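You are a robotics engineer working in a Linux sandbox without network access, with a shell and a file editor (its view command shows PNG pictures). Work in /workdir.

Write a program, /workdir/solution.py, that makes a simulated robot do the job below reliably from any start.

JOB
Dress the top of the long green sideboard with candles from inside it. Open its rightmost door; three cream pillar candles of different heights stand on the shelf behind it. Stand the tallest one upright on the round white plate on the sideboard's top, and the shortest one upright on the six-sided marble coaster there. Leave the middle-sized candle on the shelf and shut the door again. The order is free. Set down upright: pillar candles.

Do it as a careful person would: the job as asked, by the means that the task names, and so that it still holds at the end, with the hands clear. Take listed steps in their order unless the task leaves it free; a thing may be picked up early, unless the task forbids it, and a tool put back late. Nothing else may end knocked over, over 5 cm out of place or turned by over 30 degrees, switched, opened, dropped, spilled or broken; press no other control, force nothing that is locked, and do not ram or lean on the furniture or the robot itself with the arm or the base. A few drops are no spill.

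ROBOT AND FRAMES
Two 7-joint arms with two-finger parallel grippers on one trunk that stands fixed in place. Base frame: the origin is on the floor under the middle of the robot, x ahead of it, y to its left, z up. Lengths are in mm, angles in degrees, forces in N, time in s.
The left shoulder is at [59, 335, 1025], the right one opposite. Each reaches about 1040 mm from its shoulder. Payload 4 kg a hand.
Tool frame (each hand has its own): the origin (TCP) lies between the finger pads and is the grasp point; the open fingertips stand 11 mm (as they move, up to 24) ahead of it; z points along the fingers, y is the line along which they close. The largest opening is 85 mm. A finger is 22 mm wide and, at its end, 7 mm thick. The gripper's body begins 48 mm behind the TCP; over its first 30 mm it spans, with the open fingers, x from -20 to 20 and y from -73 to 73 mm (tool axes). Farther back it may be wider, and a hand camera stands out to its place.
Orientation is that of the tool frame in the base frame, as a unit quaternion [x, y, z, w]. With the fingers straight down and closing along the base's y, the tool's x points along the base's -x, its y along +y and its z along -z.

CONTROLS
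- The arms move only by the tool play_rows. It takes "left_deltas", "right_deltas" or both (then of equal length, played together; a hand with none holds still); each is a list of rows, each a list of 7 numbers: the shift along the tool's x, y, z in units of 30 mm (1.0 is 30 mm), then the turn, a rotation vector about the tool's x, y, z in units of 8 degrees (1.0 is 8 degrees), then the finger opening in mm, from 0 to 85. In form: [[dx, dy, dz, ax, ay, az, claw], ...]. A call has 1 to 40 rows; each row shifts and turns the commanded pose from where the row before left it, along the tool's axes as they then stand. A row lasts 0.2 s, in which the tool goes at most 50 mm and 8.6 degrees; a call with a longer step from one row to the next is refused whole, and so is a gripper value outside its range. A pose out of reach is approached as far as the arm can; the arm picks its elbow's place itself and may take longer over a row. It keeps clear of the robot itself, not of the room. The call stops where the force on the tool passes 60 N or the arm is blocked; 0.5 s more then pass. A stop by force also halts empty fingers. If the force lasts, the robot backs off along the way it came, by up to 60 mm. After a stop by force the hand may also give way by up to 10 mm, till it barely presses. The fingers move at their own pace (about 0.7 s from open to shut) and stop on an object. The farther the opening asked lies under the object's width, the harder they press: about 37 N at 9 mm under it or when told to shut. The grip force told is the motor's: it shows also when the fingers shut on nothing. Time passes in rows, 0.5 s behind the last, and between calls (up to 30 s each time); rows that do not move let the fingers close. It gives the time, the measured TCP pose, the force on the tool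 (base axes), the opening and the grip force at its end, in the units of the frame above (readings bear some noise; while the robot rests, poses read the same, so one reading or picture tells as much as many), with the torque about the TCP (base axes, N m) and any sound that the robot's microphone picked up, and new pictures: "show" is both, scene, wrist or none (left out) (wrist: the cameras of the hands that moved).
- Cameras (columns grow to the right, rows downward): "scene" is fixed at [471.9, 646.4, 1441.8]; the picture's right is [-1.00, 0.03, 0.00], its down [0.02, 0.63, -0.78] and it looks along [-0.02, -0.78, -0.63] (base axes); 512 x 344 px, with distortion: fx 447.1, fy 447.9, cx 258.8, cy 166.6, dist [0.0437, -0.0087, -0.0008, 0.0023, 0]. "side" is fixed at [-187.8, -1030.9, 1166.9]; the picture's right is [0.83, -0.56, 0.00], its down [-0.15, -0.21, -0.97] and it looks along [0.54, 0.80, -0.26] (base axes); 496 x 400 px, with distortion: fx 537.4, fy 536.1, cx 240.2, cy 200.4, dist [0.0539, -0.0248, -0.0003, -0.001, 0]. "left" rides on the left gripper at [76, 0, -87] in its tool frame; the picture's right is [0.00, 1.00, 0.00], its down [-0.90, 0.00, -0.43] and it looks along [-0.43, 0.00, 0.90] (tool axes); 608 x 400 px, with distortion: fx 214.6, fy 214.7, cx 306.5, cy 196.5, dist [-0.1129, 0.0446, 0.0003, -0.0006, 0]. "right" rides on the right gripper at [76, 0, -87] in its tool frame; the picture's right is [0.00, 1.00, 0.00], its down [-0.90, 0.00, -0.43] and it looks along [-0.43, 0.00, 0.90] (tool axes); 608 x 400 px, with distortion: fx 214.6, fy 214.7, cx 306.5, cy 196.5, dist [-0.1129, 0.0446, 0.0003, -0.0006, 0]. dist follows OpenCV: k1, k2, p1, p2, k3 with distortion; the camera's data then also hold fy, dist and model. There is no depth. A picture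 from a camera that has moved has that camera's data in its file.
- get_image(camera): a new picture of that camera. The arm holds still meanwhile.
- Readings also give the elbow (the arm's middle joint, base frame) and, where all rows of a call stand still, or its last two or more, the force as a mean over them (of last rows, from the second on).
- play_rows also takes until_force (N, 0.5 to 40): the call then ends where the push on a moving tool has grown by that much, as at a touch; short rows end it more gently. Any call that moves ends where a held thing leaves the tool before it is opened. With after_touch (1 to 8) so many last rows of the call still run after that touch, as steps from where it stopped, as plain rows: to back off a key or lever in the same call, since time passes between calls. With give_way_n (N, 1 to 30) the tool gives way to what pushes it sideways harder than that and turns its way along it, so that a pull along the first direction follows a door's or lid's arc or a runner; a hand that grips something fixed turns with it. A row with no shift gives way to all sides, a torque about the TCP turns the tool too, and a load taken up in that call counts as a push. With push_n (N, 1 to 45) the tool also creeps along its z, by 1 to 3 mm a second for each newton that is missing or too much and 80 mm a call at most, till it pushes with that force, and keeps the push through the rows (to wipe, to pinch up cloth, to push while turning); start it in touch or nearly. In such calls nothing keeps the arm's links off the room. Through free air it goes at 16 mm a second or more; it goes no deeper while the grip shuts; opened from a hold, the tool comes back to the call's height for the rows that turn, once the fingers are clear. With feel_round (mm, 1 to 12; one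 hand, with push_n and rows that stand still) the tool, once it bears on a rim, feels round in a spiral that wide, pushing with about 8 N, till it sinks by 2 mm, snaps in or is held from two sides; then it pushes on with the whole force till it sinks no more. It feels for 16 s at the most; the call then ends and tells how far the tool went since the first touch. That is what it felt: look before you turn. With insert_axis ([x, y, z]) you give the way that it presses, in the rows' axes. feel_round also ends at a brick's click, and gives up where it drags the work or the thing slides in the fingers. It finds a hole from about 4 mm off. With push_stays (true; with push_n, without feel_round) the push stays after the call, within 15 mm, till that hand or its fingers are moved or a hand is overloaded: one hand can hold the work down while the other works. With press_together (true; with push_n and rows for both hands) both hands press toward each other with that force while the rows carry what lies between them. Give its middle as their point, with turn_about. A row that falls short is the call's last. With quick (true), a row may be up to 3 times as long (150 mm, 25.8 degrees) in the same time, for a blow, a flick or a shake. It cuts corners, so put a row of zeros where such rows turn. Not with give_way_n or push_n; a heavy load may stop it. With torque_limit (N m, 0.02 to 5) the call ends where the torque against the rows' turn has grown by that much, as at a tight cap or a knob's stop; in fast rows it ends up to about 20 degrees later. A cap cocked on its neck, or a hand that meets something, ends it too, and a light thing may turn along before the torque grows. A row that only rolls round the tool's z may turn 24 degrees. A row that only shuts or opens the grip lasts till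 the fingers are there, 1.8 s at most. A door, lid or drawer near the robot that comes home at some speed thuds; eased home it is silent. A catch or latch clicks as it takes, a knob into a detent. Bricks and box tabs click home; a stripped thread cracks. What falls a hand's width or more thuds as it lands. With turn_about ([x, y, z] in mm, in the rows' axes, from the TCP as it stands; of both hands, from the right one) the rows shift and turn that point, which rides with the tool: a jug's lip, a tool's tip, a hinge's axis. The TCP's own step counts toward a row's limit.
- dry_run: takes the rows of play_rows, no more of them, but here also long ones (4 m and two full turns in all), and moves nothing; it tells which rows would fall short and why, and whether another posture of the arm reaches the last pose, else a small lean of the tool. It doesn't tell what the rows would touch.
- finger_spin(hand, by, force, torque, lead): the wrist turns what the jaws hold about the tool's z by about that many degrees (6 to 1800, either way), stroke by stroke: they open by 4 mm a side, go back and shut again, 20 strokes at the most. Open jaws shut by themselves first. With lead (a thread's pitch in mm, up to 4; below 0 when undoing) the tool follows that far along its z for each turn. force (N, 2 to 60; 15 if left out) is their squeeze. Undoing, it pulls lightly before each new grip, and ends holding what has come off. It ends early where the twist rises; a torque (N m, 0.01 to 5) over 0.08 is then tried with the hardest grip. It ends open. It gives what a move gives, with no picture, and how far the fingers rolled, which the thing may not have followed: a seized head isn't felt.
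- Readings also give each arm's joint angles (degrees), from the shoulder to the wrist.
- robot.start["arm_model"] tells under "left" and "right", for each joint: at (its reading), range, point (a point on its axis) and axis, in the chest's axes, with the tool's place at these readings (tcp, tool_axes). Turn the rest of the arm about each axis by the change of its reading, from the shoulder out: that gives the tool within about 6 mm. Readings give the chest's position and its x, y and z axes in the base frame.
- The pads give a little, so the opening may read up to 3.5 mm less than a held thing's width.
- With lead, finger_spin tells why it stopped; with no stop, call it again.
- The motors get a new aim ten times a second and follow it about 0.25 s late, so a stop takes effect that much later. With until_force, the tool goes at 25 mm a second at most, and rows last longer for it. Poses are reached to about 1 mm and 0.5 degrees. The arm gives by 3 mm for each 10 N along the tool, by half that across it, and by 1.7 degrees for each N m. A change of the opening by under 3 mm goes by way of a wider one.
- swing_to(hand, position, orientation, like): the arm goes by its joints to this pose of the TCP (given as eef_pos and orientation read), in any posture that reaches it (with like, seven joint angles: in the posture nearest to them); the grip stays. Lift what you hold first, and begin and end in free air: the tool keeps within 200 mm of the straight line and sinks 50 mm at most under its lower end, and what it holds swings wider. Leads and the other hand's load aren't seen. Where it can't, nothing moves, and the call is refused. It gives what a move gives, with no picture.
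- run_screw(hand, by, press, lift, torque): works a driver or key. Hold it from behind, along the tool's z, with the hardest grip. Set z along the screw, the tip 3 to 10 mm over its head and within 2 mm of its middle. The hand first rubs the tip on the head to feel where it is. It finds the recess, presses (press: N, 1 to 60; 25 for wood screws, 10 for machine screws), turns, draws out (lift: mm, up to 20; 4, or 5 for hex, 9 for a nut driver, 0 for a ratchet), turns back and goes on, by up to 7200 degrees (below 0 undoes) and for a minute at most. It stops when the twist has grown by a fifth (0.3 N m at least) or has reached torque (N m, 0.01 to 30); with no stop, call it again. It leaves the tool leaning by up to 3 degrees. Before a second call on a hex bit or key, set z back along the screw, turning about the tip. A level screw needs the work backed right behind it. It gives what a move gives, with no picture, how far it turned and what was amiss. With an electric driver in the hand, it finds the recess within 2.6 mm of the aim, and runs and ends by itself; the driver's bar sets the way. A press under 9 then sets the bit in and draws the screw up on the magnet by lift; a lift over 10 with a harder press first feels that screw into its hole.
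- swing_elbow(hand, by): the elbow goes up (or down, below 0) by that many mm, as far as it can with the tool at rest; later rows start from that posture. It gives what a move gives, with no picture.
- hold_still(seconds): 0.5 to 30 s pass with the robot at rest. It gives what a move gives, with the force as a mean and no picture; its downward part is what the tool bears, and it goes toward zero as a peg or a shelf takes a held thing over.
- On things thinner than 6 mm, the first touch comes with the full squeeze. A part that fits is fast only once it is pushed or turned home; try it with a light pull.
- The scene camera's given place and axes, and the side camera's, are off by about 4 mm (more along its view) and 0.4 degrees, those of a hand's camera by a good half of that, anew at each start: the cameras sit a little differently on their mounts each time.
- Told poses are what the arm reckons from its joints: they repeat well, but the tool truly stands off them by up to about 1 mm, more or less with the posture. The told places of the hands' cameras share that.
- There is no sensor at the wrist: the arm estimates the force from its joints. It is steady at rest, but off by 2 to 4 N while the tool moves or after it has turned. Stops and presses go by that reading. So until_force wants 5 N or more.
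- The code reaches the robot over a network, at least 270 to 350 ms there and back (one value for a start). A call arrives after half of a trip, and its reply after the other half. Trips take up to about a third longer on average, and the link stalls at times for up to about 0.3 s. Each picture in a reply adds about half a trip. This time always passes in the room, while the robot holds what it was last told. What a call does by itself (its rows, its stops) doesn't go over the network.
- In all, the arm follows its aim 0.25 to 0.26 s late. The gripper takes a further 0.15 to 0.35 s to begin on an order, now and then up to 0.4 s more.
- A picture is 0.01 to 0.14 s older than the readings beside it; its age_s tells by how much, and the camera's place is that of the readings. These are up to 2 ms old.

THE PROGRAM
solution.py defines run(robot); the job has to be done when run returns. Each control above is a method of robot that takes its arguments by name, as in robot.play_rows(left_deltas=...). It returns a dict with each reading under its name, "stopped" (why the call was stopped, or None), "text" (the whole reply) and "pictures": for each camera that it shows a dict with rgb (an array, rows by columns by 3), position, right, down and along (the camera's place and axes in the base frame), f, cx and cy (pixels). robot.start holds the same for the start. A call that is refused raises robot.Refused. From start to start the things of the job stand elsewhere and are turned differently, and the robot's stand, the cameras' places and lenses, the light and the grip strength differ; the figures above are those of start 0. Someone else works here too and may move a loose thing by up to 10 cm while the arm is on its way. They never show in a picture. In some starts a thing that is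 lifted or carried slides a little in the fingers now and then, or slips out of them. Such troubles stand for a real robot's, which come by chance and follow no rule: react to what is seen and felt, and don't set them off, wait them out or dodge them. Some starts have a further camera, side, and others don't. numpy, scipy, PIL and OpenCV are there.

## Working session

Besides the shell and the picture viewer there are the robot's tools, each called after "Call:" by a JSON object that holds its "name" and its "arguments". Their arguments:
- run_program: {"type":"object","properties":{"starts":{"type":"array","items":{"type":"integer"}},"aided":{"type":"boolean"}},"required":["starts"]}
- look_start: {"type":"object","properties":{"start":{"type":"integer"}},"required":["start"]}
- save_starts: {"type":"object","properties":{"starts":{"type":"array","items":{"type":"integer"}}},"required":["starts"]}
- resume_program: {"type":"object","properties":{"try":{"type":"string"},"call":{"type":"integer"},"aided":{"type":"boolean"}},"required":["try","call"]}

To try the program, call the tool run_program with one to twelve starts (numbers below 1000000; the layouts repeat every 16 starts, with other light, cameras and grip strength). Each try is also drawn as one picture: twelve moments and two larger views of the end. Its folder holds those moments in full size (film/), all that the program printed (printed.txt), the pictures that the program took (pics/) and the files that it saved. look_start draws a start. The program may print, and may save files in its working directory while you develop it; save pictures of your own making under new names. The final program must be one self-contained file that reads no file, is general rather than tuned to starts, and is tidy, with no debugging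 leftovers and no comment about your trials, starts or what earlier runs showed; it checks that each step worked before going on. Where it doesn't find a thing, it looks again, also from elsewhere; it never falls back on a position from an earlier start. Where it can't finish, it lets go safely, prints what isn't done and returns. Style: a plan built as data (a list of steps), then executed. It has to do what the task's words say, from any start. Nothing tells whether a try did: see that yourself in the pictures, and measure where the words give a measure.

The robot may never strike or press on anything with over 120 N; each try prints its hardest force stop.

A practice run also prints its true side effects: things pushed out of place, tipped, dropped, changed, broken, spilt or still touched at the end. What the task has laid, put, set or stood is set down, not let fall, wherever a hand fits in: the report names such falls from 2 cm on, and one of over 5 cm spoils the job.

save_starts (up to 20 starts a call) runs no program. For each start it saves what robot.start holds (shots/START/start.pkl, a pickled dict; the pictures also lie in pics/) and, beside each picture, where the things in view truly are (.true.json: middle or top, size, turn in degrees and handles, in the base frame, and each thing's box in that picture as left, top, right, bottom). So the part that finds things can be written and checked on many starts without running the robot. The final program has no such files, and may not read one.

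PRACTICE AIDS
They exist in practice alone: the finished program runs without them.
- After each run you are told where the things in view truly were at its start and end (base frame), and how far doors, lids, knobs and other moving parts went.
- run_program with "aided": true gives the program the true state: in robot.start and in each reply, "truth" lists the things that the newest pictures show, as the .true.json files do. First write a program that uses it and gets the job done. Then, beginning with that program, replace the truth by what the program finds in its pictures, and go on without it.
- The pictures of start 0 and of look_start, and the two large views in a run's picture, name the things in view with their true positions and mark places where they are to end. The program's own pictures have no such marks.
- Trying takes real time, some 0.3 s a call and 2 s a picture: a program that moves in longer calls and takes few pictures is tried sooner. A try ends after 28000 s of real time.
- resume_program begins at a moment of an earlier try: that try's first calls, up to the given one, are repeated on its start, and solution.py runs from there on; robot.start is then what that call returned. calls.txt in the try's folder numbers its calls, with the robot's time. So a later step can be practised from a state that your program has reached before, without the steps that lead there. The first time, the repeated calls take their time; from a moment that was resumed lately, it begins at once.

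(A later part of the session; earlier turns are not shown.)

```bash
cd /workdir/dev; cat p3_vision.py p4_drive.py
```

```text
# ---------------------------------------------------------------- seeing

# Weights on the logarithms of red, green and blue under which a thing outshines what lies round it.
BRASS, WHITE, CREAM = (1.3, 0.0, -0.5), (1.0, -0.6, 0.4), (-0.6, 0.0, 1.4)
ANY_COLOUR = (0.33, 0.33, 0.33), (1.0, 0.0, -1.0), (-0.7, 1.4, -0.7)
FAINT = 0.012   # a slope of these, for each pixel, under which an edge counts less
# One open jaw and half of the palm in the hand's own picture, in focal lengths from its middle.
JAW_OUTLINE = np.array([(0.25, 0.61), (0.29, 0.5), (0.21, 0.33), (0.21, 0.08), (0.36, 0.08), (0.56, 0.3),
                        (0.78, 0.32), (1.4, 1.0)])


class View:
    """A picture with its camera placed in the sideboard's frame. Pixels are complex: column + row * 1j."""

    def __init__(self, picture, site):
        self.site = site
        self.eye = site.from_base(picture["position"])
        self.axes = site.axes.T @ np.column_stack([picture[name] for name in ("right", "down", "along")])
        self.lens = np.array([[picture["f"], 0, picture["cx"]], [0, picture.get("fy", picture["f"]), picture["cy"]],
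                              [0, 0, 1]])
        self.dist = np.array(picture.get("dist", np.zeros(5)), float)
        self.colours = np.log(cv2.GaussianBlur(picture["rgb"].astype(np.float32), (0, 0), 1.0) + 10)
        self.clear = np.pad(np.ones(np.subtract(self.colours.shape[:2], 4), np.uint8), 2)

    def project(self, points):
        x, y, z = np.moveaxis((points - self.eye) @ self.axes, -1, 0)
        flat = (x + 1j * y) / np.maximum(z, 1.0)
        square = np.minimum(flat.real ** 2 + flat.imag ** 2, 3.5)
        k1, k2, p1, p2, k3 = self.dist
        skew = p2 + 1j * p1
        bent = flat * (1 + square * (k1 + square * (k2 + square * k3)) + 2 * (flat * np.conj(skew)).real) + square * skew
        return self.lens[0, 0] * bent.real + self.lens[0, 2] + 1j * (self.lens[1, 1] * bent.imag + self.lens[1, 2])

    def hide(self, points):
        """Mark what the convex body with these corners covers as unseen."""
        if ((points - self.eye) @ self.axes[:, 2]).min() > 5:
            pixels = self.project(points)
            cv2.fillConvexPoly(self.clear, cv2.convexHull(vectors(pixels.real, pixels.imag).astype(np.int32)), 0)

    def hide_jaws(self, gap):
        side = JAW_OUTLINE - ((OPEN_GAP - gap) / 260, 0.0)
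        corners = np.vstack([side, side[::-1] * (-1, 1)]) * np.diag(self.lens)[:2] + self.lens[:2, 2]
        cv2.fillPoly(self.clear, [corners.astype(np.int32)], 0)

    def hide_candle(self, candle):
        ring = candle.foot + (CANDLE_RADIUS + 4) * direction(np.arange(0, 360, 20))
        self.hide(np.vstack([ring - 2 * UP, ring + (candle.height + 4) * UP]))


class Edges:
    """A view's edges, each scaled against the strongest near it. Without a hue, any change of colour counts."""

    def __init__(self, view, hue=None):
        self.view, self.signed = view, hue is not None
        planes = view.colours @ np.transpose([hue] if self.signed else ANY_COLOUR)
        slopes = np.gradient(planes, axis=1) + 1j * np.gradient(planes, axis=0)
        strength = np.sqrt((np.abs(slopes) ** 2).sum(2))
        way = slopes[..., 0] / (strength + 1e-6) if self.signed else (slopes ** 2).sum(2) / (strength ** 2 + 1e-9)
        strongest = np.hypot(ndimage.maximum_filter(strength, 7), FAINT)
        crisp = np.clip(2.5 - 3 * ndimage.uniform_filter(strength, 15) / strongest, 0, 1)
        sharp = view.clear * way * crisp * strength / strongest
        self.fields = {True: sharp, False: ndimage.gaussian_filter(sharp, 2.5)}

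    def match(self, lines, exact=True):
        """How well each outline lies on edges, up to 1. Its lines run with the thing on their left."""
        total = weight = 0
        for line in lines:
            pixels = self.view.project(line)
            middle, run = (pixels[..., 1:] + pixels[..., :-1]) / 2, np.diff(pixels)
            size, way = np.minimum(np.abs(run), 30), np.conj(run) / (np.abs(run) + 1e-9)
            found = ndimage.map_coordinates(self.fields[exact], (middle.imag, middle.real), order=1)
            seen = ndimage.map_coordinates(self.view.clear, (middle.imag, middle.real), order=0)
            total = total - (size * ((found * way).imag if self.signed else (found * way ** 2).real)).sum(-1)
            weight = weight + (size * (0.3 + 0.7 * seen)).sum(-1)
        return total / (weight + 10)


def best_of(score, *spans, tries=4):
    """Score a grid roughly, climb from its highest peaks, and give the best point with its exact score."""
    points, steps = grid(*spans), np.array([values[1] - values[0] for values in spans], float)
    scores = np.concatenate([score(*part.T, False) for part in np.array_split(points, len(points) // 2000 + 1)])
    table = scores.reshape([len(values) for values in spans])
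    peaks = np.flatnonzero(table == ndimage.maximum_filter(table, 3))
    best = points[peaks[np.argsort(-scores[peaks])[:tries]]]
    around = steps * grid(*[(0, -0.5, 0.5, -1, 1) if len(spans) < 4 else (0, -0.7, 0.7)] * len(spans))
    for scale in (1, 0.6, 0.6, 0.3, 0.3, 0.15, 0.08):
        near = np.clip(best[:, None] + scale * around, points[0] - steps, points[-1] + steps)
        scores = score(*near.reshape(-1, len(spans)).T, True).reshape(len(best), -1)
        best = near[np.arange(len(best)), scores.argmax(1)]
    return best[scores.max(1).argmax()], scores.max()


def polygon(corners, pieces):
    """The line through these corners, each side cut into so many pieces."""
    shares = np.arange(pieces)[:, None] / pieces
    cuts = corners[..., :-1, None, :] + shares * np.diff(corners, axis=-2)[..., None, :]
    return np.concatenate([cuts.reshape(*corners.shape[:-2], -1, 3), corners[..., -1:, :]], -2)


def shifted(line, u, v, angle):
    """Copies of a line, each turned about the frame's upright axis and then shifted."""
    return line @ np.swapaxes(about_z(angle), -1, -2) + vectors(u, v, 0.0)[..., None, :]


def tab_outline(v, pieces=5):
    back, lip, side = (10.0, v, DOOR_TOP_Z + 2), (TAB_LIP, v, TAB_LIP_Z), np.array([0, TAB_WIDTH / 2, 0])
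    return polygon(np.array([back - side, back + side, lip + side, lip - side, back - side]), pieces)


def find_site(view, spans):
    """Place the sideboard by the tabs of its last two doors and its top's front edge.

    The spans are searched for the point midway between the tabs and for the turn of the view's frame.
    """
    brass, edges = Edges(view, BRASS), Edges(view)
    front = vectors(TOP_FRONT - 2, np.linspace(-480, 480, 49), TOP_Z - 2.5)

    def by_tabs(u, v, yaw, exact):
        tabs = (tab_outline(side * TAB_SPACING / 2, 5 if exact else 1) for side in (-1, 1))
        return brass.match([shifted(tab, u, v, yaw) for tab in tabs], exact)

    def by_all(u, v, yaw, exact):
        return (2 * by_tabs(u, v, yaw, exact) + edges.match([shifted(front, u, v, yaw)], exact)) / 3

    (u, v, yaw), _ = best_of(by_tabs, *spans, tries=12)
    (u, v, yaw), match = best_of(by_all, span(u, 2, 2), span(v, 2, 2), span(yaw, 6, 0.4))
    origin = view.site.to_base((u, v, 0.0) - (TAB_V + TAB_SPACING / 2) * direction(yaw + 90))
    return Site(*origin[:2], view.site.yaw + yaw) if match > 0.5 else None


def find_door(view):
    """The door's angle, by where its tab is."""
    view.hide(grid((TOP_FRONT, 70), (400, 600), (TOP_Z,)))
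    brass, tab = Edges(view, BRASS), tab_outline(TAB_V)

    def score(angle, out, exact):
        return brass.match([shifted(tab, *(out * direction(angle + 90).T)[:2], angle)], exact) - (out / 25) ** 2

    (angle, _), match = best_of(score, span(54, 56, 0.4), span(0, 4, 2))
    return max(angle, 0.0) if match > 0.45 else None


def find_stand(view, stand, expected=None):
    """Where a stand lies on the top. Less evidence will do at the place where it is expected."""
    white, sides = Edges(view, WHITE), stand.corners or 48
    rim = polygon(stand.radius * direction(np.linspace(0, 360, sides + 1)), 48 // sides)

    def score(u, v, turn, exact):
        middle, line = vectors(u, v, stand.rim_z)[:, None], shifted(rim, 0.0, 0.0, turn)
        to_eye = (view.eye - middle) * (1, 1, 0)
        facing = np.clip(3 * (line * to_eye).sum(2) / (stand.radius * length(to_eye) + 1), 0, 1)
        bonus = 0 if expected is None else 0.2 * np.exp(-(length(vectors(u, v) - expected) / 25) ** 4)
        return white.match([middle + line - stand.thickness * facing[..., None] * UP], exact) + bonus

    (u, v, _), match = best_of(score, span(TOP_BACK / 2, TOP_BACK / 2 - 20, 7), span(310, 290, 7),
                               span(24, 24, 12) if stand.corners else (0, 1), tries=8)
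    return np.array([u, v]) if match > 0.5 else None


def candle_outline(eye, foot, height, axes=np.eye(3)):
    """The lines of candles as seen from the eye: foot, two sides, skyline and the near half of the top's rim."""
    to_eye = turned(np.swapaxes(axes, -1, -2), eye - foot)
    facing = np.degrees(np.arctan2(to_eye[:, 1], to_eye[:, 0]))[:, None]
    half = np.degrees(np.arccos(CANDLE_RADIUS / np.maximum(length(to_eye[:, :2]), CANDLE_RADIUS)))[:, None]
    rise, shares = np.reshape(height, (-1, 1, 1)) * UP, np.linspace(-1, 1, 21)
    near = CANDLE_RADIUS * direction(facing + half * shares)
    skyline = CANDLE_RADIUS * direction(np.where((to_eye[:, 2] > height)[:, None],
                                                 facing + 180 + (180 - half) * shares, facing - half * shares))
    upright = np.linspace(0.05, 0.95, 13)[:, None] * rise
    lines = [near, near[:, -1:] + upright, near[:, :1] + upright[:, ::-1], skyline + rise, near[:, ::-1] + rise]
    return [foot[:, None] + line @ np.swapaxes(axes, -1, -2) for line in lines]


def candle_match(view, inside):
    """A score for candle outlines: edges of any colour, and in the brown cupboard a paler inside too."""
    cream, edges = Edges(view, CREAM), Edges(view)
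    if inside:
        return lambda lines, exact: (cream.match(lines, exact) + edges.match(lines, exact)) / 2
    return edges.match


def find_shelf_candles(view):
    """All the upright candles on the shelf that the view shows, each found by its foot and then measured."""
    found = []
    while len(found) < 4:
        cream = Edges(view, CREAM)
        (u, v), match = best_of(
            lambda u, v, exact: cream.match(candle_outline(view.eye, vectors(u, v, SHELF_Z), 60.0)[:3], exact),
            span(255, 150, 6), span(320, 280, 4), tries=10)
        candle = match > 0.5 and fit_candle(view, Candle(u, v, SHELF_Z, 110.0), 4, 56)
        if not candle:
            break
        found.append(candle)
        view.hide_candle(candle)
    return found


def fit_candle(view, guess, reach=20.0, height_reach=6.0):
    """The upright candle that stands about where one is expected."""
    match = candle_match(view, guess.inside)
    (u, v, height), fit = best_of(
        lambda u, v, height, exact: match(candle_outline(view.eye, vectors(u, v, guess.z), height), exact),
        span(guess.u, reach, 2.5), span(guess.v, reach, 2.5), span(guess.height, height_reach, 3), tries=6)
    return Candle(u, v, guess.z, height) if fit > 0.35 else None


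def fit_grip(view, pose, grip, height):
    """How a candle sits between the fingers, which let it slide and tip in their own plane only."""
    (tcp, axes), match = pose, candle_match(view, pose[0][2] < DOOR_TOP_Z)

    def score(rise, ahead, pitch, aside, exact):
        upright = axes @ np.swapaxes(tool_axes(0.0, pitch, grip["roll"]), -1, -2)
        foot = tcp + turned(upright, vectors(ahead, aside, -rise))
        return match(candle_outline(view.eye, foot, height, upright), exact) - exact * ((pitch - grip["pitch"]) / 25) ** 2

    (rise, ahead, pitch, _), fit = best_of(score, span(grip["rise"] + 12, 24, 2), span(grip["ahead"] + 4, 16, 2),
                                           span(grip["pitch"], 9, 3), span(0, 4, 2), tries=8)
    return {**grip, "rise": rise, "ahead": ahead, "pitch": pitch} if fit > 0.3 else None

# ---------------------------------------------------------------- driving the robot

def other_hand(hand):
    return HANDS[1 - HANDS.index(hand)]


class Driver:
    """Moves the arms and takes pictures, all in the sideboard's frame."""

    def __init__(self, robot):
        self.robot = robot
        self.reading = robot.start
        self.rng = np.random.default_rng(1)
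        self.asked_gap = dict.fromkeys(HANDS, OPEN_GAP)
        self.loads = {}
        self.set_site(Site())

    def set_site(self, site):
        self.site = site
        self.aimed = {}
        self.arms = {hand: Arm(self.robot.start, hand, site) for hand in HANDS}

    def posture(self, hand):
        return np.array(self.reading[f"{hand}_joint angles"], float)

    def gap(self, hand):
        return self.reading[f"{hand}_finger_gap"]

    def force(self, hand):
        return np.array(self.reading[f"{hand}_wrist_force"]) @ self.site.axes

    def pose(self, hand):
        axes = Rotation.from_quat(self.reading[f"{hand}_orientation"]).as_matrix()
        return self.site.from_base(self.reading[f"{hand}_eef_pos"]), self.site.axes.T @ axes

    def aim(self, hand):
        """The pose that the next rows start from: the last one asked for if it was reached, else the present one."""
        pose = self.pose(hand)
        aimed = self.aimed.get(hand, pose)
        return aimed if length(aimed[0] - pose[0]) < 5 else pose

    def volume(self, hand, grow=0.0):
        """The balls that cover an arm and what it holds."""
        tcp, axes = self.pose(hand)
        load = [(*(tcp + axes @ middle), CANDLE_RADIUS + 6 + grow) for middle in self.loads.get(hand, ())]
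        return np.vstack([self.arms[hand].volume(self.posture(hand), self.gap(hand), grow), *load])

    def play(self, hand, rows, **options):
        """Play rows in calls of at most 40; tell why they were stopped, or None."""
        for first in range(0, len(rows), 40):
            part = [[float(x) for x in (*row, self.asked_gap[hand])] for row in rows[first:first + 40]]
            self.reading = self.robot.play_rows(**{f"{hand}_deltas": part}, **options)
            if self.reading["stopped"]:
                self.aimed.pop(hand, None)
                return self.reading["stopped"]
        return None

    def glide(self, hand, poses, stride=30.0, ease=True, **options):
        """Lead the tool straight through the poses, by at most `stride` mm a row."""
        (tcp, axes), rows = self.aim(hand), []
        for goal, goal_axes in poses:
            shift, turn = goal - tcp, turn_between(axes, goal_axes)
            count = max(length(shift) / stride, np.degrees(length(turn)) / min(7.5, stride / 3))
            paces = np.ones(int(count) + 1)
            if ease:
                paces = np.r_[0.2, 0.55, paces, 0.55, 0.2] if count > 1.5 else np.r_[0.5, 1.0, 0.5]
            for share in paces / paces.sum():
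                rows.append(np.r_[share * shift @ axes / 30, np.degrees(share * turn @ axes) / 8])
                axes = Rotation.from_rotvec(share * turn).as_matrix() @ axes
            tcp = tcp + shift
        self.aimed[hand] = tcp, axes
        return self.play(hand, rows, **options)

    def move(self, hand, poses, stride=30.0, ease=True):
        """Glide, and make sure that the tool arrived."""
        stopped = self.glide(hand, poses, stride, ease)
        missed = length(self.pose(hand)[0] - poses[-1][0])
        if stopped or missed > 8:
            raise Failure(f"the {hand} hand ended {missed:.0f} mm from its goal ({stopped or 'out of reach'})")

    def set_gap(self, hand, gap):
        if gap != self.asked_gap[hand] or abs(gap - self.gap(hand)) > 3:
            self.asked_gap[hand] = gap
            self.play(hand, [np.zeros(6)])
        return self.gap(hand)

    def swing(self, hand, postures):
        """Swing through the postures; tell whether the arm followed them."""
        arm = self.arms[hand]
        self.aimed.pop(hand, None)
        for goal in postures:
            for q in split_swing(arm, self.posture(hand), goal):
                tcp, axes = (part[0] for part in arm.pose(q[None])[:2])
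                try:
                    self.reading = self.robot.swing_to(
                        hand=hand, position=self.site.to_base(tcp).tolist(), like=q.tolist(),
                        orientation=Rotation.from_matrix(self.site.axes @ axes).as_quat().tolist())
                except self.robot.Refused:
                    return False
                if self.reading["stopped"] or np.abs(self.posture(hand) - q).max() > 12:
                    return False
        return True

    def look(self, camera):
        return self.view(self.robot.get_image(camera=camera)["pictures"][camera], camera)

    def view(self, picture, camera):
        """A picture with the parts that the arms hide marked as unseen."""
        view = View(picture, self.site)
        corners = direction(*grid(np.arange(0, 360, 45), (-70, -25, 25, 70)).T)
        for hand in HANDS:
            if hand != camera:
                for ball in self.volume(hand, 3):
                    view.hide(ball[:3] + ball[3] * corners)
            elif hand not in self.loads:
                view.hide_jaws(self.gap(hand))
        return view
```

```bash
cd /workdir/dev; cat p5_job.py
```

```text
# ---------------------------------------------------------------- the job

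CANDLES = ("tallest", "middle", "shortest")
SLACKS = (0.0, 7.0)   # how far a route may reach into a neighbouring candle, which then gives way
DOOR_OUTLOOK = Outlook(vectors(0.0, TAB_V + np.array([-250, 0, 200]), DOOR_TOP_Z), (260, 380), (45, 75), (-40, 40))
TOP_OUTLOOK = Outlook(vectors(150.0, np.array([20, 260, 500]), TOP_Z), (330, 480), (50, 80), (-70, 70))
SHELF_OUTLOOK = Outlook(np.array([(140, 80, 0), (140, 460, 0), (210, 270, 130)]) + SHELF_Z * UP,
                        (290, 400), (23, 35), (-25, 25))


def stand_outlook(stand, at):
    sights = vectors(*at, stand.rim_z) + stand.radius * direction(np.arange(0, 360, 60))
    return Outlook(sights, (260, 560), (28, 65), (-110, 110))


class Job(Driver):
    """The steps of the job, and what is known about the room so far."""

    def __init__(self, robot):
        super().__init__(robot)
        self.door = 0.0
        self.candles = {}
        self.stands = {}
        self.middle_home = None

    def room(self, without=(), idle=None, slack=0.0):
        """The room as now known, less some candles and with an idle arm in it."""
        posts = [candle.post(slack) for name, candle in self.candles.items() if name not in without]
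        posts += [(*at, STANDS[name].radius, TOP_Z, STANDS[name].rim_z) for name, at in self.stands.items()]
        return Room(self.site, self.door, tuple(posts), self.volume(idle, 10) if idle else None)

    def room_for(self, hand, keep_out):
        room = self.room(idle=other_hand(hand))
        return replace(room, balls=np.vstack([room.balls, *keep_out]))

    # Getting an arm somewhere.

    def travel(self, hand, posture, gap=OPEN_GAP):
        """Swing an empty hand to a posture by a clear path; tell whether it got there."""
        for direct in (True, False, True):
            now, room = self.posture(hand), self.room(idle=other_hand(hand))
            there = joint_travel(now, posture) < 8
            path = [] if there else find_swing(self.arms[hand], now, posture, room, self.rng, direct)
            if path is None:
                return False
            self.set_gap(hand, gap)
            if self.swing(hand, path):
                return True
        return False

    def take_post(self, hands, outlook, shunned=(), keep_out=(), blockers=None):
        """Bring the camera of one of the hands to an outlook; tell which hand, or None."""
        batches = []
        for hand in hands:
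            room = self.room_for(hand, keep_out)
            batches.append(view_routes(self.arms[hand], self.posture(hand), room, outlook,
                                       room.balls if blockers is None else blockers, shunned, self.rng))
        for route in best_first(batches)[:6]:
            if self.travel(route["hand"], route["start"]):
                return route["hand"]
        return None

    def search(self, what, find, outlook, first=(), hands=HANDS):
        """What `find` makes of the first picture that shows the thing, taken here and then elsewhere."""
        shunned = []
        for camera in (*first, *[None] * 5):
            camera = camera or self.take_post(hands, outlook, shunned)
            if camera:
                view = self.look(camera)
                found = find(view)
                if found is not None:
                    return found
                shunned.append(view.eye)
        raise Failure(f"could not find {what}")

    def make_way(self, hand, keep_out):
        """Take an arm out of the room that the other one is about to use."""
        arm, now, room = self.arms[hand], self.posture(hand), self.room_for(hand, [keep_out])
        if arm.margin(now[None], replace(room, posts=(), door=None))[0] >= 10:
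            return True
        spread = np.array([45, 25, 25, 25, 25, 25, 10]) * self.rng.uniform(0.3, 1.3, (1500, 1))
        q = np.vstack([now + self.rng.normal(0, spread), arm.home + self.rng.normal(0, spread)])
        tcp = self.site.to_base(arm.pose(q)[0])
        q = q[(arm.margin(q, room) > 40) & (tcp[:, 2] > 850) & (tcp[:, 0] > 100)]
        return any(self.travel(hand, goal) for goal in q[np.argsort(joint_travel(q, now))[:5]])

    def start_route(self, routes, watched=None):
        """Clear the way for the first route that can be begun, go to its start and return it."""
        for route in routes[:8]:
            hand, idle = route["hand"], other_hand(route["hand"])
            arm = self.arms[hand]
            path = find_swing(arm, self.posture(hand), route["start"], self.room(), self.rng)
            if path is None:
                continue
            path = [self.posture(hand), *path]
            passed = [np.linspace(a, b, int(joint_travel(a, b) / 10) + 2) for a, b in zip(path, path[1:])]
            keep_out = arm.volume(np.vstack([route["postures"], *passed]), grow=25)
            if (watched and self.watch(idle, watched, route, keep_out)) or self.make_way(idle, keep_out):
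                if self.travel(hand, route["start"], route["gap"]):
                    return route
        return None

    def watch(self, hand, name, route, keep_out):
        """Post a hand where it sees a stand while the other hand's candle hovers over it."""
        worker = self.arms[route["hand"]]
        hover = worker.approach(route["q"][None], *grip_pose(route, route["over"]), 4)
        load = [(*(route["over"][:3] + z * UP), CANDLE_RADIUS) for z in (20, 60, 100)]
        outlook = stand_outlook(STANDS[name], self.stands[name])
        return self.take_post([hand], outlook, (), [keep_out], np.vstack([worker.volume(hover), *load]))

    def rest(self):
        """Take the empty hands back to where they began; one may have to wait for the other."""
        for hand in (*HANDS, *HANDS):
            if hand not in self.loads:
                self.travel(hand, self.arms[hand].home)

    # The sideboard and its door.

    def first_views(self):
        """The pictures of the start, and then more with the hands turned to look farther off."""
        for camera in (*HANDS, "scene"):
            yield self.view(self.robot.start["pictures"][camera], camera)
        for heading in (0, -35, 35):
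            for hand in HANDS:
                self.move(hand, [(self.pose(hand)[0], tool_axes(heading, 72, 180))])
                yield self.look(hand)

    def find_sideboard(self):
        anywhere = span(600, 400, 9), span(50, 600, 9), span(0, 75, 15)
        close_by = span(0, 40, 6), span(TAB_V + TAB_SPACING / 2, 40, 6), span(0, 4, 4)
        site = next(filter(None, (find_site(view, anywhere) for view in self.first_views())), None)
        if site is None:
            raise Failure("could not find the sideboard")
        self.set_site(site)
        self.set_site(self.search("the rightmost door", lambda view: find_site(view, close_by), DOOR_OUTLOOK))

    def door_plans(self, angles):
        """The routes to the first of these door angles that can be reached with room to spare."""
        found = []
        for angle in angles:
            routes = best_first(door_routes(self.arms[hand], self.posture(hand), self.room(), self.door, angle,
                                            self.rng) for hand in HANDS)
            found += [{**route, "angle": angle} for route in routes[:6]]
            if routes and routes[0]["margin"] >= 9:
                break
        return sorted(found, key=lambda route: -route["worth"] - 0.3 * route["angle"])

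    def see_door(self, hand):
        sights = vectors(0.0, TAB_V + np.array([-150, 0, 30]), DOOR_TOP_Z) @ about_z(self.door).T
        self.door = self.search("the door's tab", find_door, Outlook(sights, (220, 360), (55, 85), (-60, 120)),
                                [hand], [hand])

    def lead_door(self, angles):
        """Take the tab, lead the door round its hinge and let go; tell how far it stands from its goal."""
        route = self.start_route(self.door_plans(angles))
        if route is None:
            raise Failure("neither arm has a clear way to the door's tab")
        hand, grip, planned = route["hand"], (route["pitch"], route["roll"]), self.door
        self.see_door(hand)
        if abs(self.door - planned) > 3 or not self.travel(hand, route["start"], TAB_GAP):
            return np.inf
        try:
            if self.take_tab(hand, grip):
                self.follow_arc(hand, grip, route["angle"])
        finally:
            self.set_gap(hand, TAB_GAP)
            tcp, axes = self.pose(hand)
            self.move(hand, [(tcp - 75 * axes[:, 2], axes)], 15)
        self.see_door(hand)
        return abs(self.door - route["angle"])

    def take_tab(self, hand, grip):
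        """Lower the fingers round the tab, farther out where they meet the door's edge, and grip it."""
        for _ in range(3):
            self.move(hand, [tab_pose(self.door, *grip, 25)], 20)
            if not self.glide(hand, [tab_pose(self.door, *grip)], 4, until_force=12):
                return abs(self.set_gap(hand, 0.0) - TAB_WIDTH) < 6
            self.door += 0.4
        return False

    def follow_arc(self, hand, grip, goal):
        """Lead the held tab in short arcs, giving way between them to any pull along the door."""
        slack, last = 0.0, max(goal, min(self.door, 2.0))

        def held(angle):
            tcp, axes = tab_pose(angle, *grip)
            return tcp + slack * direction(angle + 90), axes

        while self.door != last:
            sense = np.sign(last - self.door)
            end = last if abs(last - self.door) < 14 else self.door + 11 * sense
            angles = [self.door]
            while angles[-1] != end:
                pace = min(1.8, 0.25 + 0.25 * abs(angles[-1]), 0.5 + 0.5 * abs(angles[-1] - self.door),
                           0.5 + 0.5 * abs(end - angles[-1]))
                angles.append(end if abs(end - angles[-1]) < pace else angles[-1] + pace * sense)
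            stopped = self.glide(hand, [held(angle) for angle in angles[1:]], 30, ease=False)
            tcp, shut = self.pose(hand)[0], tab_pose(0.0, *grip)[0]
            reached = np.degrees(np.arctan2(-tcp[0], tcp[1]) - np.arctan2(-shut[0], shut[1]))
            if stopped or abs(reached - end) > 1.5 or abs(self.gap(hand) - TAB_WIDTH) > 7:
                self.door = max(reached, 0.0)
                return
            self.door = end
            slack += 0.1 * self.force(hand) @ direction(end + 90)
        if goal == 0:
            self.glide(hand, [held(-1.5)], 1.5, ease=False, until_force=10)
            self.door = 0.0

    def open_door(self):
        for _ in range(4):
            widest = widest_door(self.room())
            if self.lead_door(np.arange(widest, min(max(self.door, 50), widest) - 1, -4)) < 6:
                return
        raise Failure("the door did not open")

    def shut_door(self):
        for _ in range(4):
            if self.lead_door([0.0]) < 1.2:
                return
        raise Failure("the door did not shut")

    # The candles and their stands.

    def find_stands(self):
        found = {}

        def find(view):
            for name, stand in STANDS.items():
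                at = find_stand(view, stand)
                if at is not None:
                    found[name] = at
            return found if len(found) == len(STANDS) else None

        self.stands = self.search("the plate and the coaster", find, TOP_OUTLOOK)

    def spot_on(self, stand):
        return np.r_[self.stands[stand], STANDS[stand].bed_z]

    def see_stand(self, name, first, hands=HANDS):
        """Look anew where a stand is, and give the spot on it for a candle's foot."""
        def find(view):
            for candle in self.candles.values():
                if not candle.inside:
                    view.hide_candle(candle)
            return find_stand(view, STANDS[name], self.stands[name])

        self.stands[name] = self.search(f"the {name}", find, stand_outlook(STANDS[name], self.stands[name]),
                                        first, hands)
        return self.spot_on(name)

    def find_candles(self):
        """Find the candles that stand on the shelf, and tell them apart by their heights."""
        names, seen = [name for name in CANDLES if name not in self.candles or self.candles[name].inside], []

        def tell_apart(candles):
            named = dict(zip(names, sorted(candles, key=lambda candle: -candle.height)))
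            steps = np.diff([candle.height for candle in named.values()])
            return named if len(candles) == len(names) and np.all(steps < -10) else None

        def find(view):
            found = find_shelf_candles(view)
            seen[:] = found + [old for old in seen if all(length(old.foot - new.foot) > 50 for new in found)]
            return tell_apart(found) or tell_apart(seen)

        self.candles.update(self.search("the candles on the shelf", find, SHELF_OUTLOOK))

    def is_placed(self, name, stand, first):
        """Look whether a candle stands upright in the middle of a stand."""
        candle = self.candles[name]
        outlook = Outlook(candle.foot + np.outer((0, 0.5, 1), UP) * candle.height, (280, 430), (25, 55), (-70, 70))
        self.candles[name] = self.search(f"the {name} candle on the top", lambda view: fit_candle(view, candle, 30),
                                         outlook, first)
        return length(self.candles[name].foot - self.see_stand(stand, first)) < STANDS[stand].leeway

    def routes_for(self, name, spots, slack=0.0, without=()):
        """Both arms' routes for a candle to one of the spots, best first; with slack they may brush others."""
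        gap, least = (HELD_GAP + 9, LEAST) if slack else (OPEN_GAP, 4.0)
        room = self.room((name, *without), slack=slack)
        routes = best_first(fetch_routes(self.arms[hand], self.posture(hand), room, self.candles[name], spots, gap,
                                         self.rng) for hand in HANDS if len(spots))
        return [route for route in routes if route["margin"] >= least
                and (name != "middle" or abs(route["last"] - route["heading"]) <= 10)]

    def choices(self, name, stand):
        """Errands that get a candle to its stand or nearer to it, as (routes, candle, stand), best first.

        Going straight there is better than first bringing the candle to a roomier spot on the shelf,
        and either is better than brushing a neighbour. The last resort is to set the middle one aside.
        """
        candle, goal = self.candles[name], self.spot_on(stand)[None]
        for slack in SLACKS:
            yield self.routes_for(name, goal, slack), name, stand
            if candle.inside:
                yield self.routes_for(name, free_spots(self.room([name]), candle.foot), slack), name, None
        for wanted in self.routes_for(name, goal, without=["middle"])[:1] if candle.inside else ():
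            room = replace(self.room(["middle"]), balls=self.arms[wanted["hand"]].volume(wanted["postures"]))
            for slack in SLACKS:
                yield self.routes_for("middle", free_spots(room, self.candles["middle"].foot), slack), "middle", None

    def run_errand(self, choices):
        """Do the first errand that can be begun; tell which hand did it and what went wrong, if anything."""
        for routes, name, stand in choices:
            route = self.start_route(routes, stand)
            if route is not None:
                break
        else:
            raise Failure("neither arm has a clear way for the candle")
        if name == "middle" and self.middle_home is None:
            self.middle_home = self.candles[name].foot
        errand, trouble = Errand(self, route, name, stand), None
        try:
            errand.run()
        except Failure as failure:
            trouble = failure
            errand.turn_back()
        if self.candles[name].inside:
            self.find_candles()
        return errand.hand, trouble

    def fetch(self, name, stand):
        """Stand a candle on a stand, starting afresh whenever something changes on the way."""
        if name not in self.candles:
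            self.find_candles()
        for _ in range(8):
            hand, trouble = self.run_errand(self.choices(name, stand))
            if not self.candles[name].inside and self.is_placed(name, stand, (hand, other_hand(hand))):
                return
        raise Failure(trouble or "it does not stand in the middle")

    def restore_middle(self):
        """Put the middle candle back where it stood, if it had to be set aside."""
        for _ in range(4):
            if self.middle_home is None or length(self.candles["middle"].foot - self.middle_home) < 30:
                return
            spots = self.middle_home + np.array([(0, 0, 0), (-18, 0, 0), (0, 18, 0), (0, -18, 0)])
            self.run_errand((self.routes_for("middle", spots, slack), "middle", None) for slack in SLACKS)
        raise Failure("it is not back in its place")


class Errand:
    """One hand's trip with one candle, to a stand or, with no stand, to another spot on the shelf."""

    def __init__(self, job, route, name, stand):
        self.job, self.route, self.name, self.stand = job, route, name, stand
        self.hand = route["hand"]
        self.height = job.candles[name].height
        self.grip = {key: route[key] for key in ("rise", "ahead", "pitch", "roll")}
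        self.place = route["entry"]
        self.trail = [job.pose(self.hand)]
        self.taken_at = None

    def run(self):
        self.close_in()
        self.lift()
        for leg in ("drawn", "outside", "raised") if self.stand else ("drawn", "before", "over"):
            if leg in self.route:
                self.go(self.route[leg], 25)
        place = self.hover() if self.stand else self.route["down"]
        self.set_down(place, OPEN_GAP if self.stand else self.route["gap"])
        self.withdraw(place)

    def go(self, place, stride):
        pose = grip_pose(self.grip, place)
        self.job.move(self.hand, [pose], stride)
        self.place = place
        self.trail.append(pose)

    def holds(self):
        return self.job.asked_gap[self.hand] < HELD_GAP and abs(self.job.gap(self.hand) - HELD_GAP) < 6

    def close_in(self):
        """Bring the open fingers round the candle in short steps, with a look before each."""
        job, route, planned = self.job, self.route, self.job.candles[self.name]
        count = int(length(route["entry"] - route["stand off"]) / 60) + 2
        places = [*np.linspace(route["entry"], route["stand off"], count)[1:],
                  *(drawn_back(route["grip"], back) for back in (85, 50, 0) if back < route["reach"])]
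        heights = [planned.height]
        for place in places:
            seen = fit_candle(job.look(self.hand), job.candles[self.name])
            if seen is None or length(seen.foot - planned.foot) > 14 or abs(seen.height - planned.height) > 12:
                raise Failure(f"the {self.name} candle is not as it was seen before")
            heights.append(seen.height)
            job.candles[self.name], self.height = seen, np.median(heights)
            self.go(place + np.r_[seen.foot - planned.foot, 0.0], 15)

    def lift(self):
        """Grip the candle and lift it; where it slides in the fingers, grip it anew."""
        job, place, planned = self.job, self.place, self.grip
        self.taken_at = len(self.trail), place
        for tries_left in (2, 1, 0):
            job.set_gap(self.hand, CANDLE_SQUEEZE)
            if not self.holds():
                raise Failure("the fingers closed on no candle")
            self.note_load()
            self.go(drawn_back(place, 0, self.route["lift"]), 8)
            self.check_grip()
            if not tries_left or self.grip["rise"] - planned["rise"] < 0.5 * self.route["lift"]:
                return
            self.set_down(place, self.route["gap"])
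            self.grip = planned
            self.go(place, 8)

    def check_grip(self):
        """See how the candle now sits between the fingers; a camera under the hand cannot."""
        if not self.holds():
            raise Failure(f"the {self.name} candle slipped from the fingers")
        if not self.grip["roll"]:
            view, pose = self.job.look(self.hand), self.job.pose(self.hand)
            self.grip = fit_grip(view, pose, self.grip, self.height) or self.grip
            self.note_load()

    def note_load(self):
        """Tell the job which room the candle takes up in the hand."""
        centres = vectors(self.grip["ahead"], 0.0, np.linspace(15, self.height - 15, 5) - self.grip["rise"])
        self.job.loads[self.hand] = centres @ tool_axes(0.0, self.grip["pitch"], self.grip["roll"])

    def hover(self):
        """Bring the candle upright over the stand as that now lies, and give the place to set it down."""
        job, idle = self.job, other_hand(self.hand)
        arm, spot = job.arms[self.hand], job.spot_on(self.stand)
        self.check_grip()
        for _ in range(4):
            routes = placing_routes(arm, job.posture(self.hand), job.room([self.name]), self.grip, self.place,
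                                    self.height, spot[None])
            route = next(routes.ranked(), None)
            if route is None or not job.make_way(idle, arm.volume(route["postures"], grow=20)):
                raise Failure(f"the {self.hand} arm has no clear way to the {self.stand}")
            for leg in ("before", "over") if route["lead_in"] else ("over",):
                self.go(route[leg], 20)
            spot = job.see_stand(self.stand, [idle], [idle])
            self.check_grip()
            place = np.r_[spot, route["last"]]
            over = drawn_back(place, 0, CARRY_Z - spot[2])
            (tcp, axes), (now, now_axes) = grip_pose(self.grip, over), job.pose(self.hand)
            if length(tcp - now) < 20 and np.degrees(length(turn_between(now_axes, axes))) < 6:
                self.go(drawn_back(over, 0, -15), 10)
                return place
        raise Failure(f"the {self.stand} does not stay in one place")

    def set_down(self, place, gap):
        """Lower the candle till something bears it, and only then open the fingers."""
        job = self.job
        expected = grip_pose(self.grip, place)[0][2]
        for _ in range(4):
            tcp, axes = job.aim(self.hand)
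            touched = job.glide(self.hand, [(vectors(*tcp[:2], expected - 30), axes)], 2.5, ease=False, until_force=8)
            reached = job.pose(self.hand)[0][2]
            if not touched or not self.holds() or reached < expected + 3 or tcp[2] - reached < 2:
                break
        if not touched:
            raise Failure(f"nothing bears the {self.name} candle")
        self.release(place, gap)

    def release(self, place, gap):
        self.job.set_gap(self.hand, gap)
        self.job.loads.pop(self.hand, None)
        self.job.candles[self.name] = Candle(*place[:3], self.height)

    def withdraw(self, place, back=110.0):
        """Draw the open fingers back from a candle that stands between them."""
        tcp, axes = self.job.pose(self.hand)
        self.trail = [(tcp + drawn_back(place, back, LIFT)[:3] - place[:3], axes)]
        self.job.move(self.hand, self.trail, 15)

    def place_below(self):
        """The place right under the fingers, on the top or else at the shelf's height."""
        tcp, axes = self.job.pose(self.hand)
        heading = np.degrees(np.arctan2(axes[1, 2], axes[0, 2]))
        u, v, z = tcp + self.grip["ahead"] * direction(heading)
        return np.array([u, v, TOP_Z if z > TOP_Z else SHELF_Z, heading])

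    def turn_back(self):
        """Get the hand free after a mishap: back along its trail, or straight back from a candle that it lost."""
        job = self.job
        if self.holds():
            self.put_back()
        elif self.hand in job.loads:
            self.release(self.place_below(), OPEN_GAP)
            self.withdraw(self.place_below(), 70.0)
        job.set_gap(self.hand, max(self.route["gap"], job.asked_gap[self.hand]))
        for pose in self.trail[::-1]:
            job.move(self.hand, [pose], 20)

    def put_back(self):
        """Set the held candle down where it was taken, or failing that on what lies right under it."""
        count, place = self.taken_at
        try:
            for pose in self.trail[:count - 1:-1]:
                self.job.move(self.hand, [pose], 15)
            del self.trail[count:]
            self.set_down(place, self.route["gap"])
        except Failure:
            place = self.place_below()
            if place[0] < (TOP_FRONT if place[2] == TOP_Z else SHELF_FRONT) + CANDLE_RADIUS / 2:
                raise Failure(f"the {self.hand} hand keeps the {self.name} candle, which would fall here")
            self.set_down(place, self.route["gap"])
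            self.withdraw(place, 70.0)


# ---------------------------------------------------------------- the plan

@dataclass(frozen=True)
class Step:
    """A step of the plan. Later steps need a vital one; one that may wait is tried again after the next."""
    words: str
    action: object
    arguments: tuple = ()
    vital: bool = False
    may_wait: bool = False


PLAN = [
    Step("find the sideboard", Job.find_sideboard, vital=True),
    Step("find the plate and the coaster", Job.find_stands, vital=True),
    Step("open the rightmost door", Job.open_door, vital=True),
    Step("find the three candles", Job.find_candles),
    Step("stand the tallest candle on the plate", Job.fetch, ("tallest", "plate"), may_wait=True),
    Step("stand the shortest candle on the coaster", Job.fetch, ("shortest", "coaster")),
    Step("leave the middle-sized candle in its place", Job.restore_middle),
    Step("shut the door", Job.shut_door),
    Step("take the hands clear", Job.rest),
]


def run(robot):
    job, steps = Job(robot), list(PLAN)
    while steps:
        step = steps.pop(0)
        try:
            step.action(job, *step.arguments)
        except Failure as failure:
            if step.may_wait and not job.loads:
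                steps.insert(1, replace(step, may_wait=False))
                continue
            print(f"Not done: {step.words} ({failure}).")
            if step.vital or job.loads:
                break
    for step in steps:
        print(f"Not done: {step.words}.")
```

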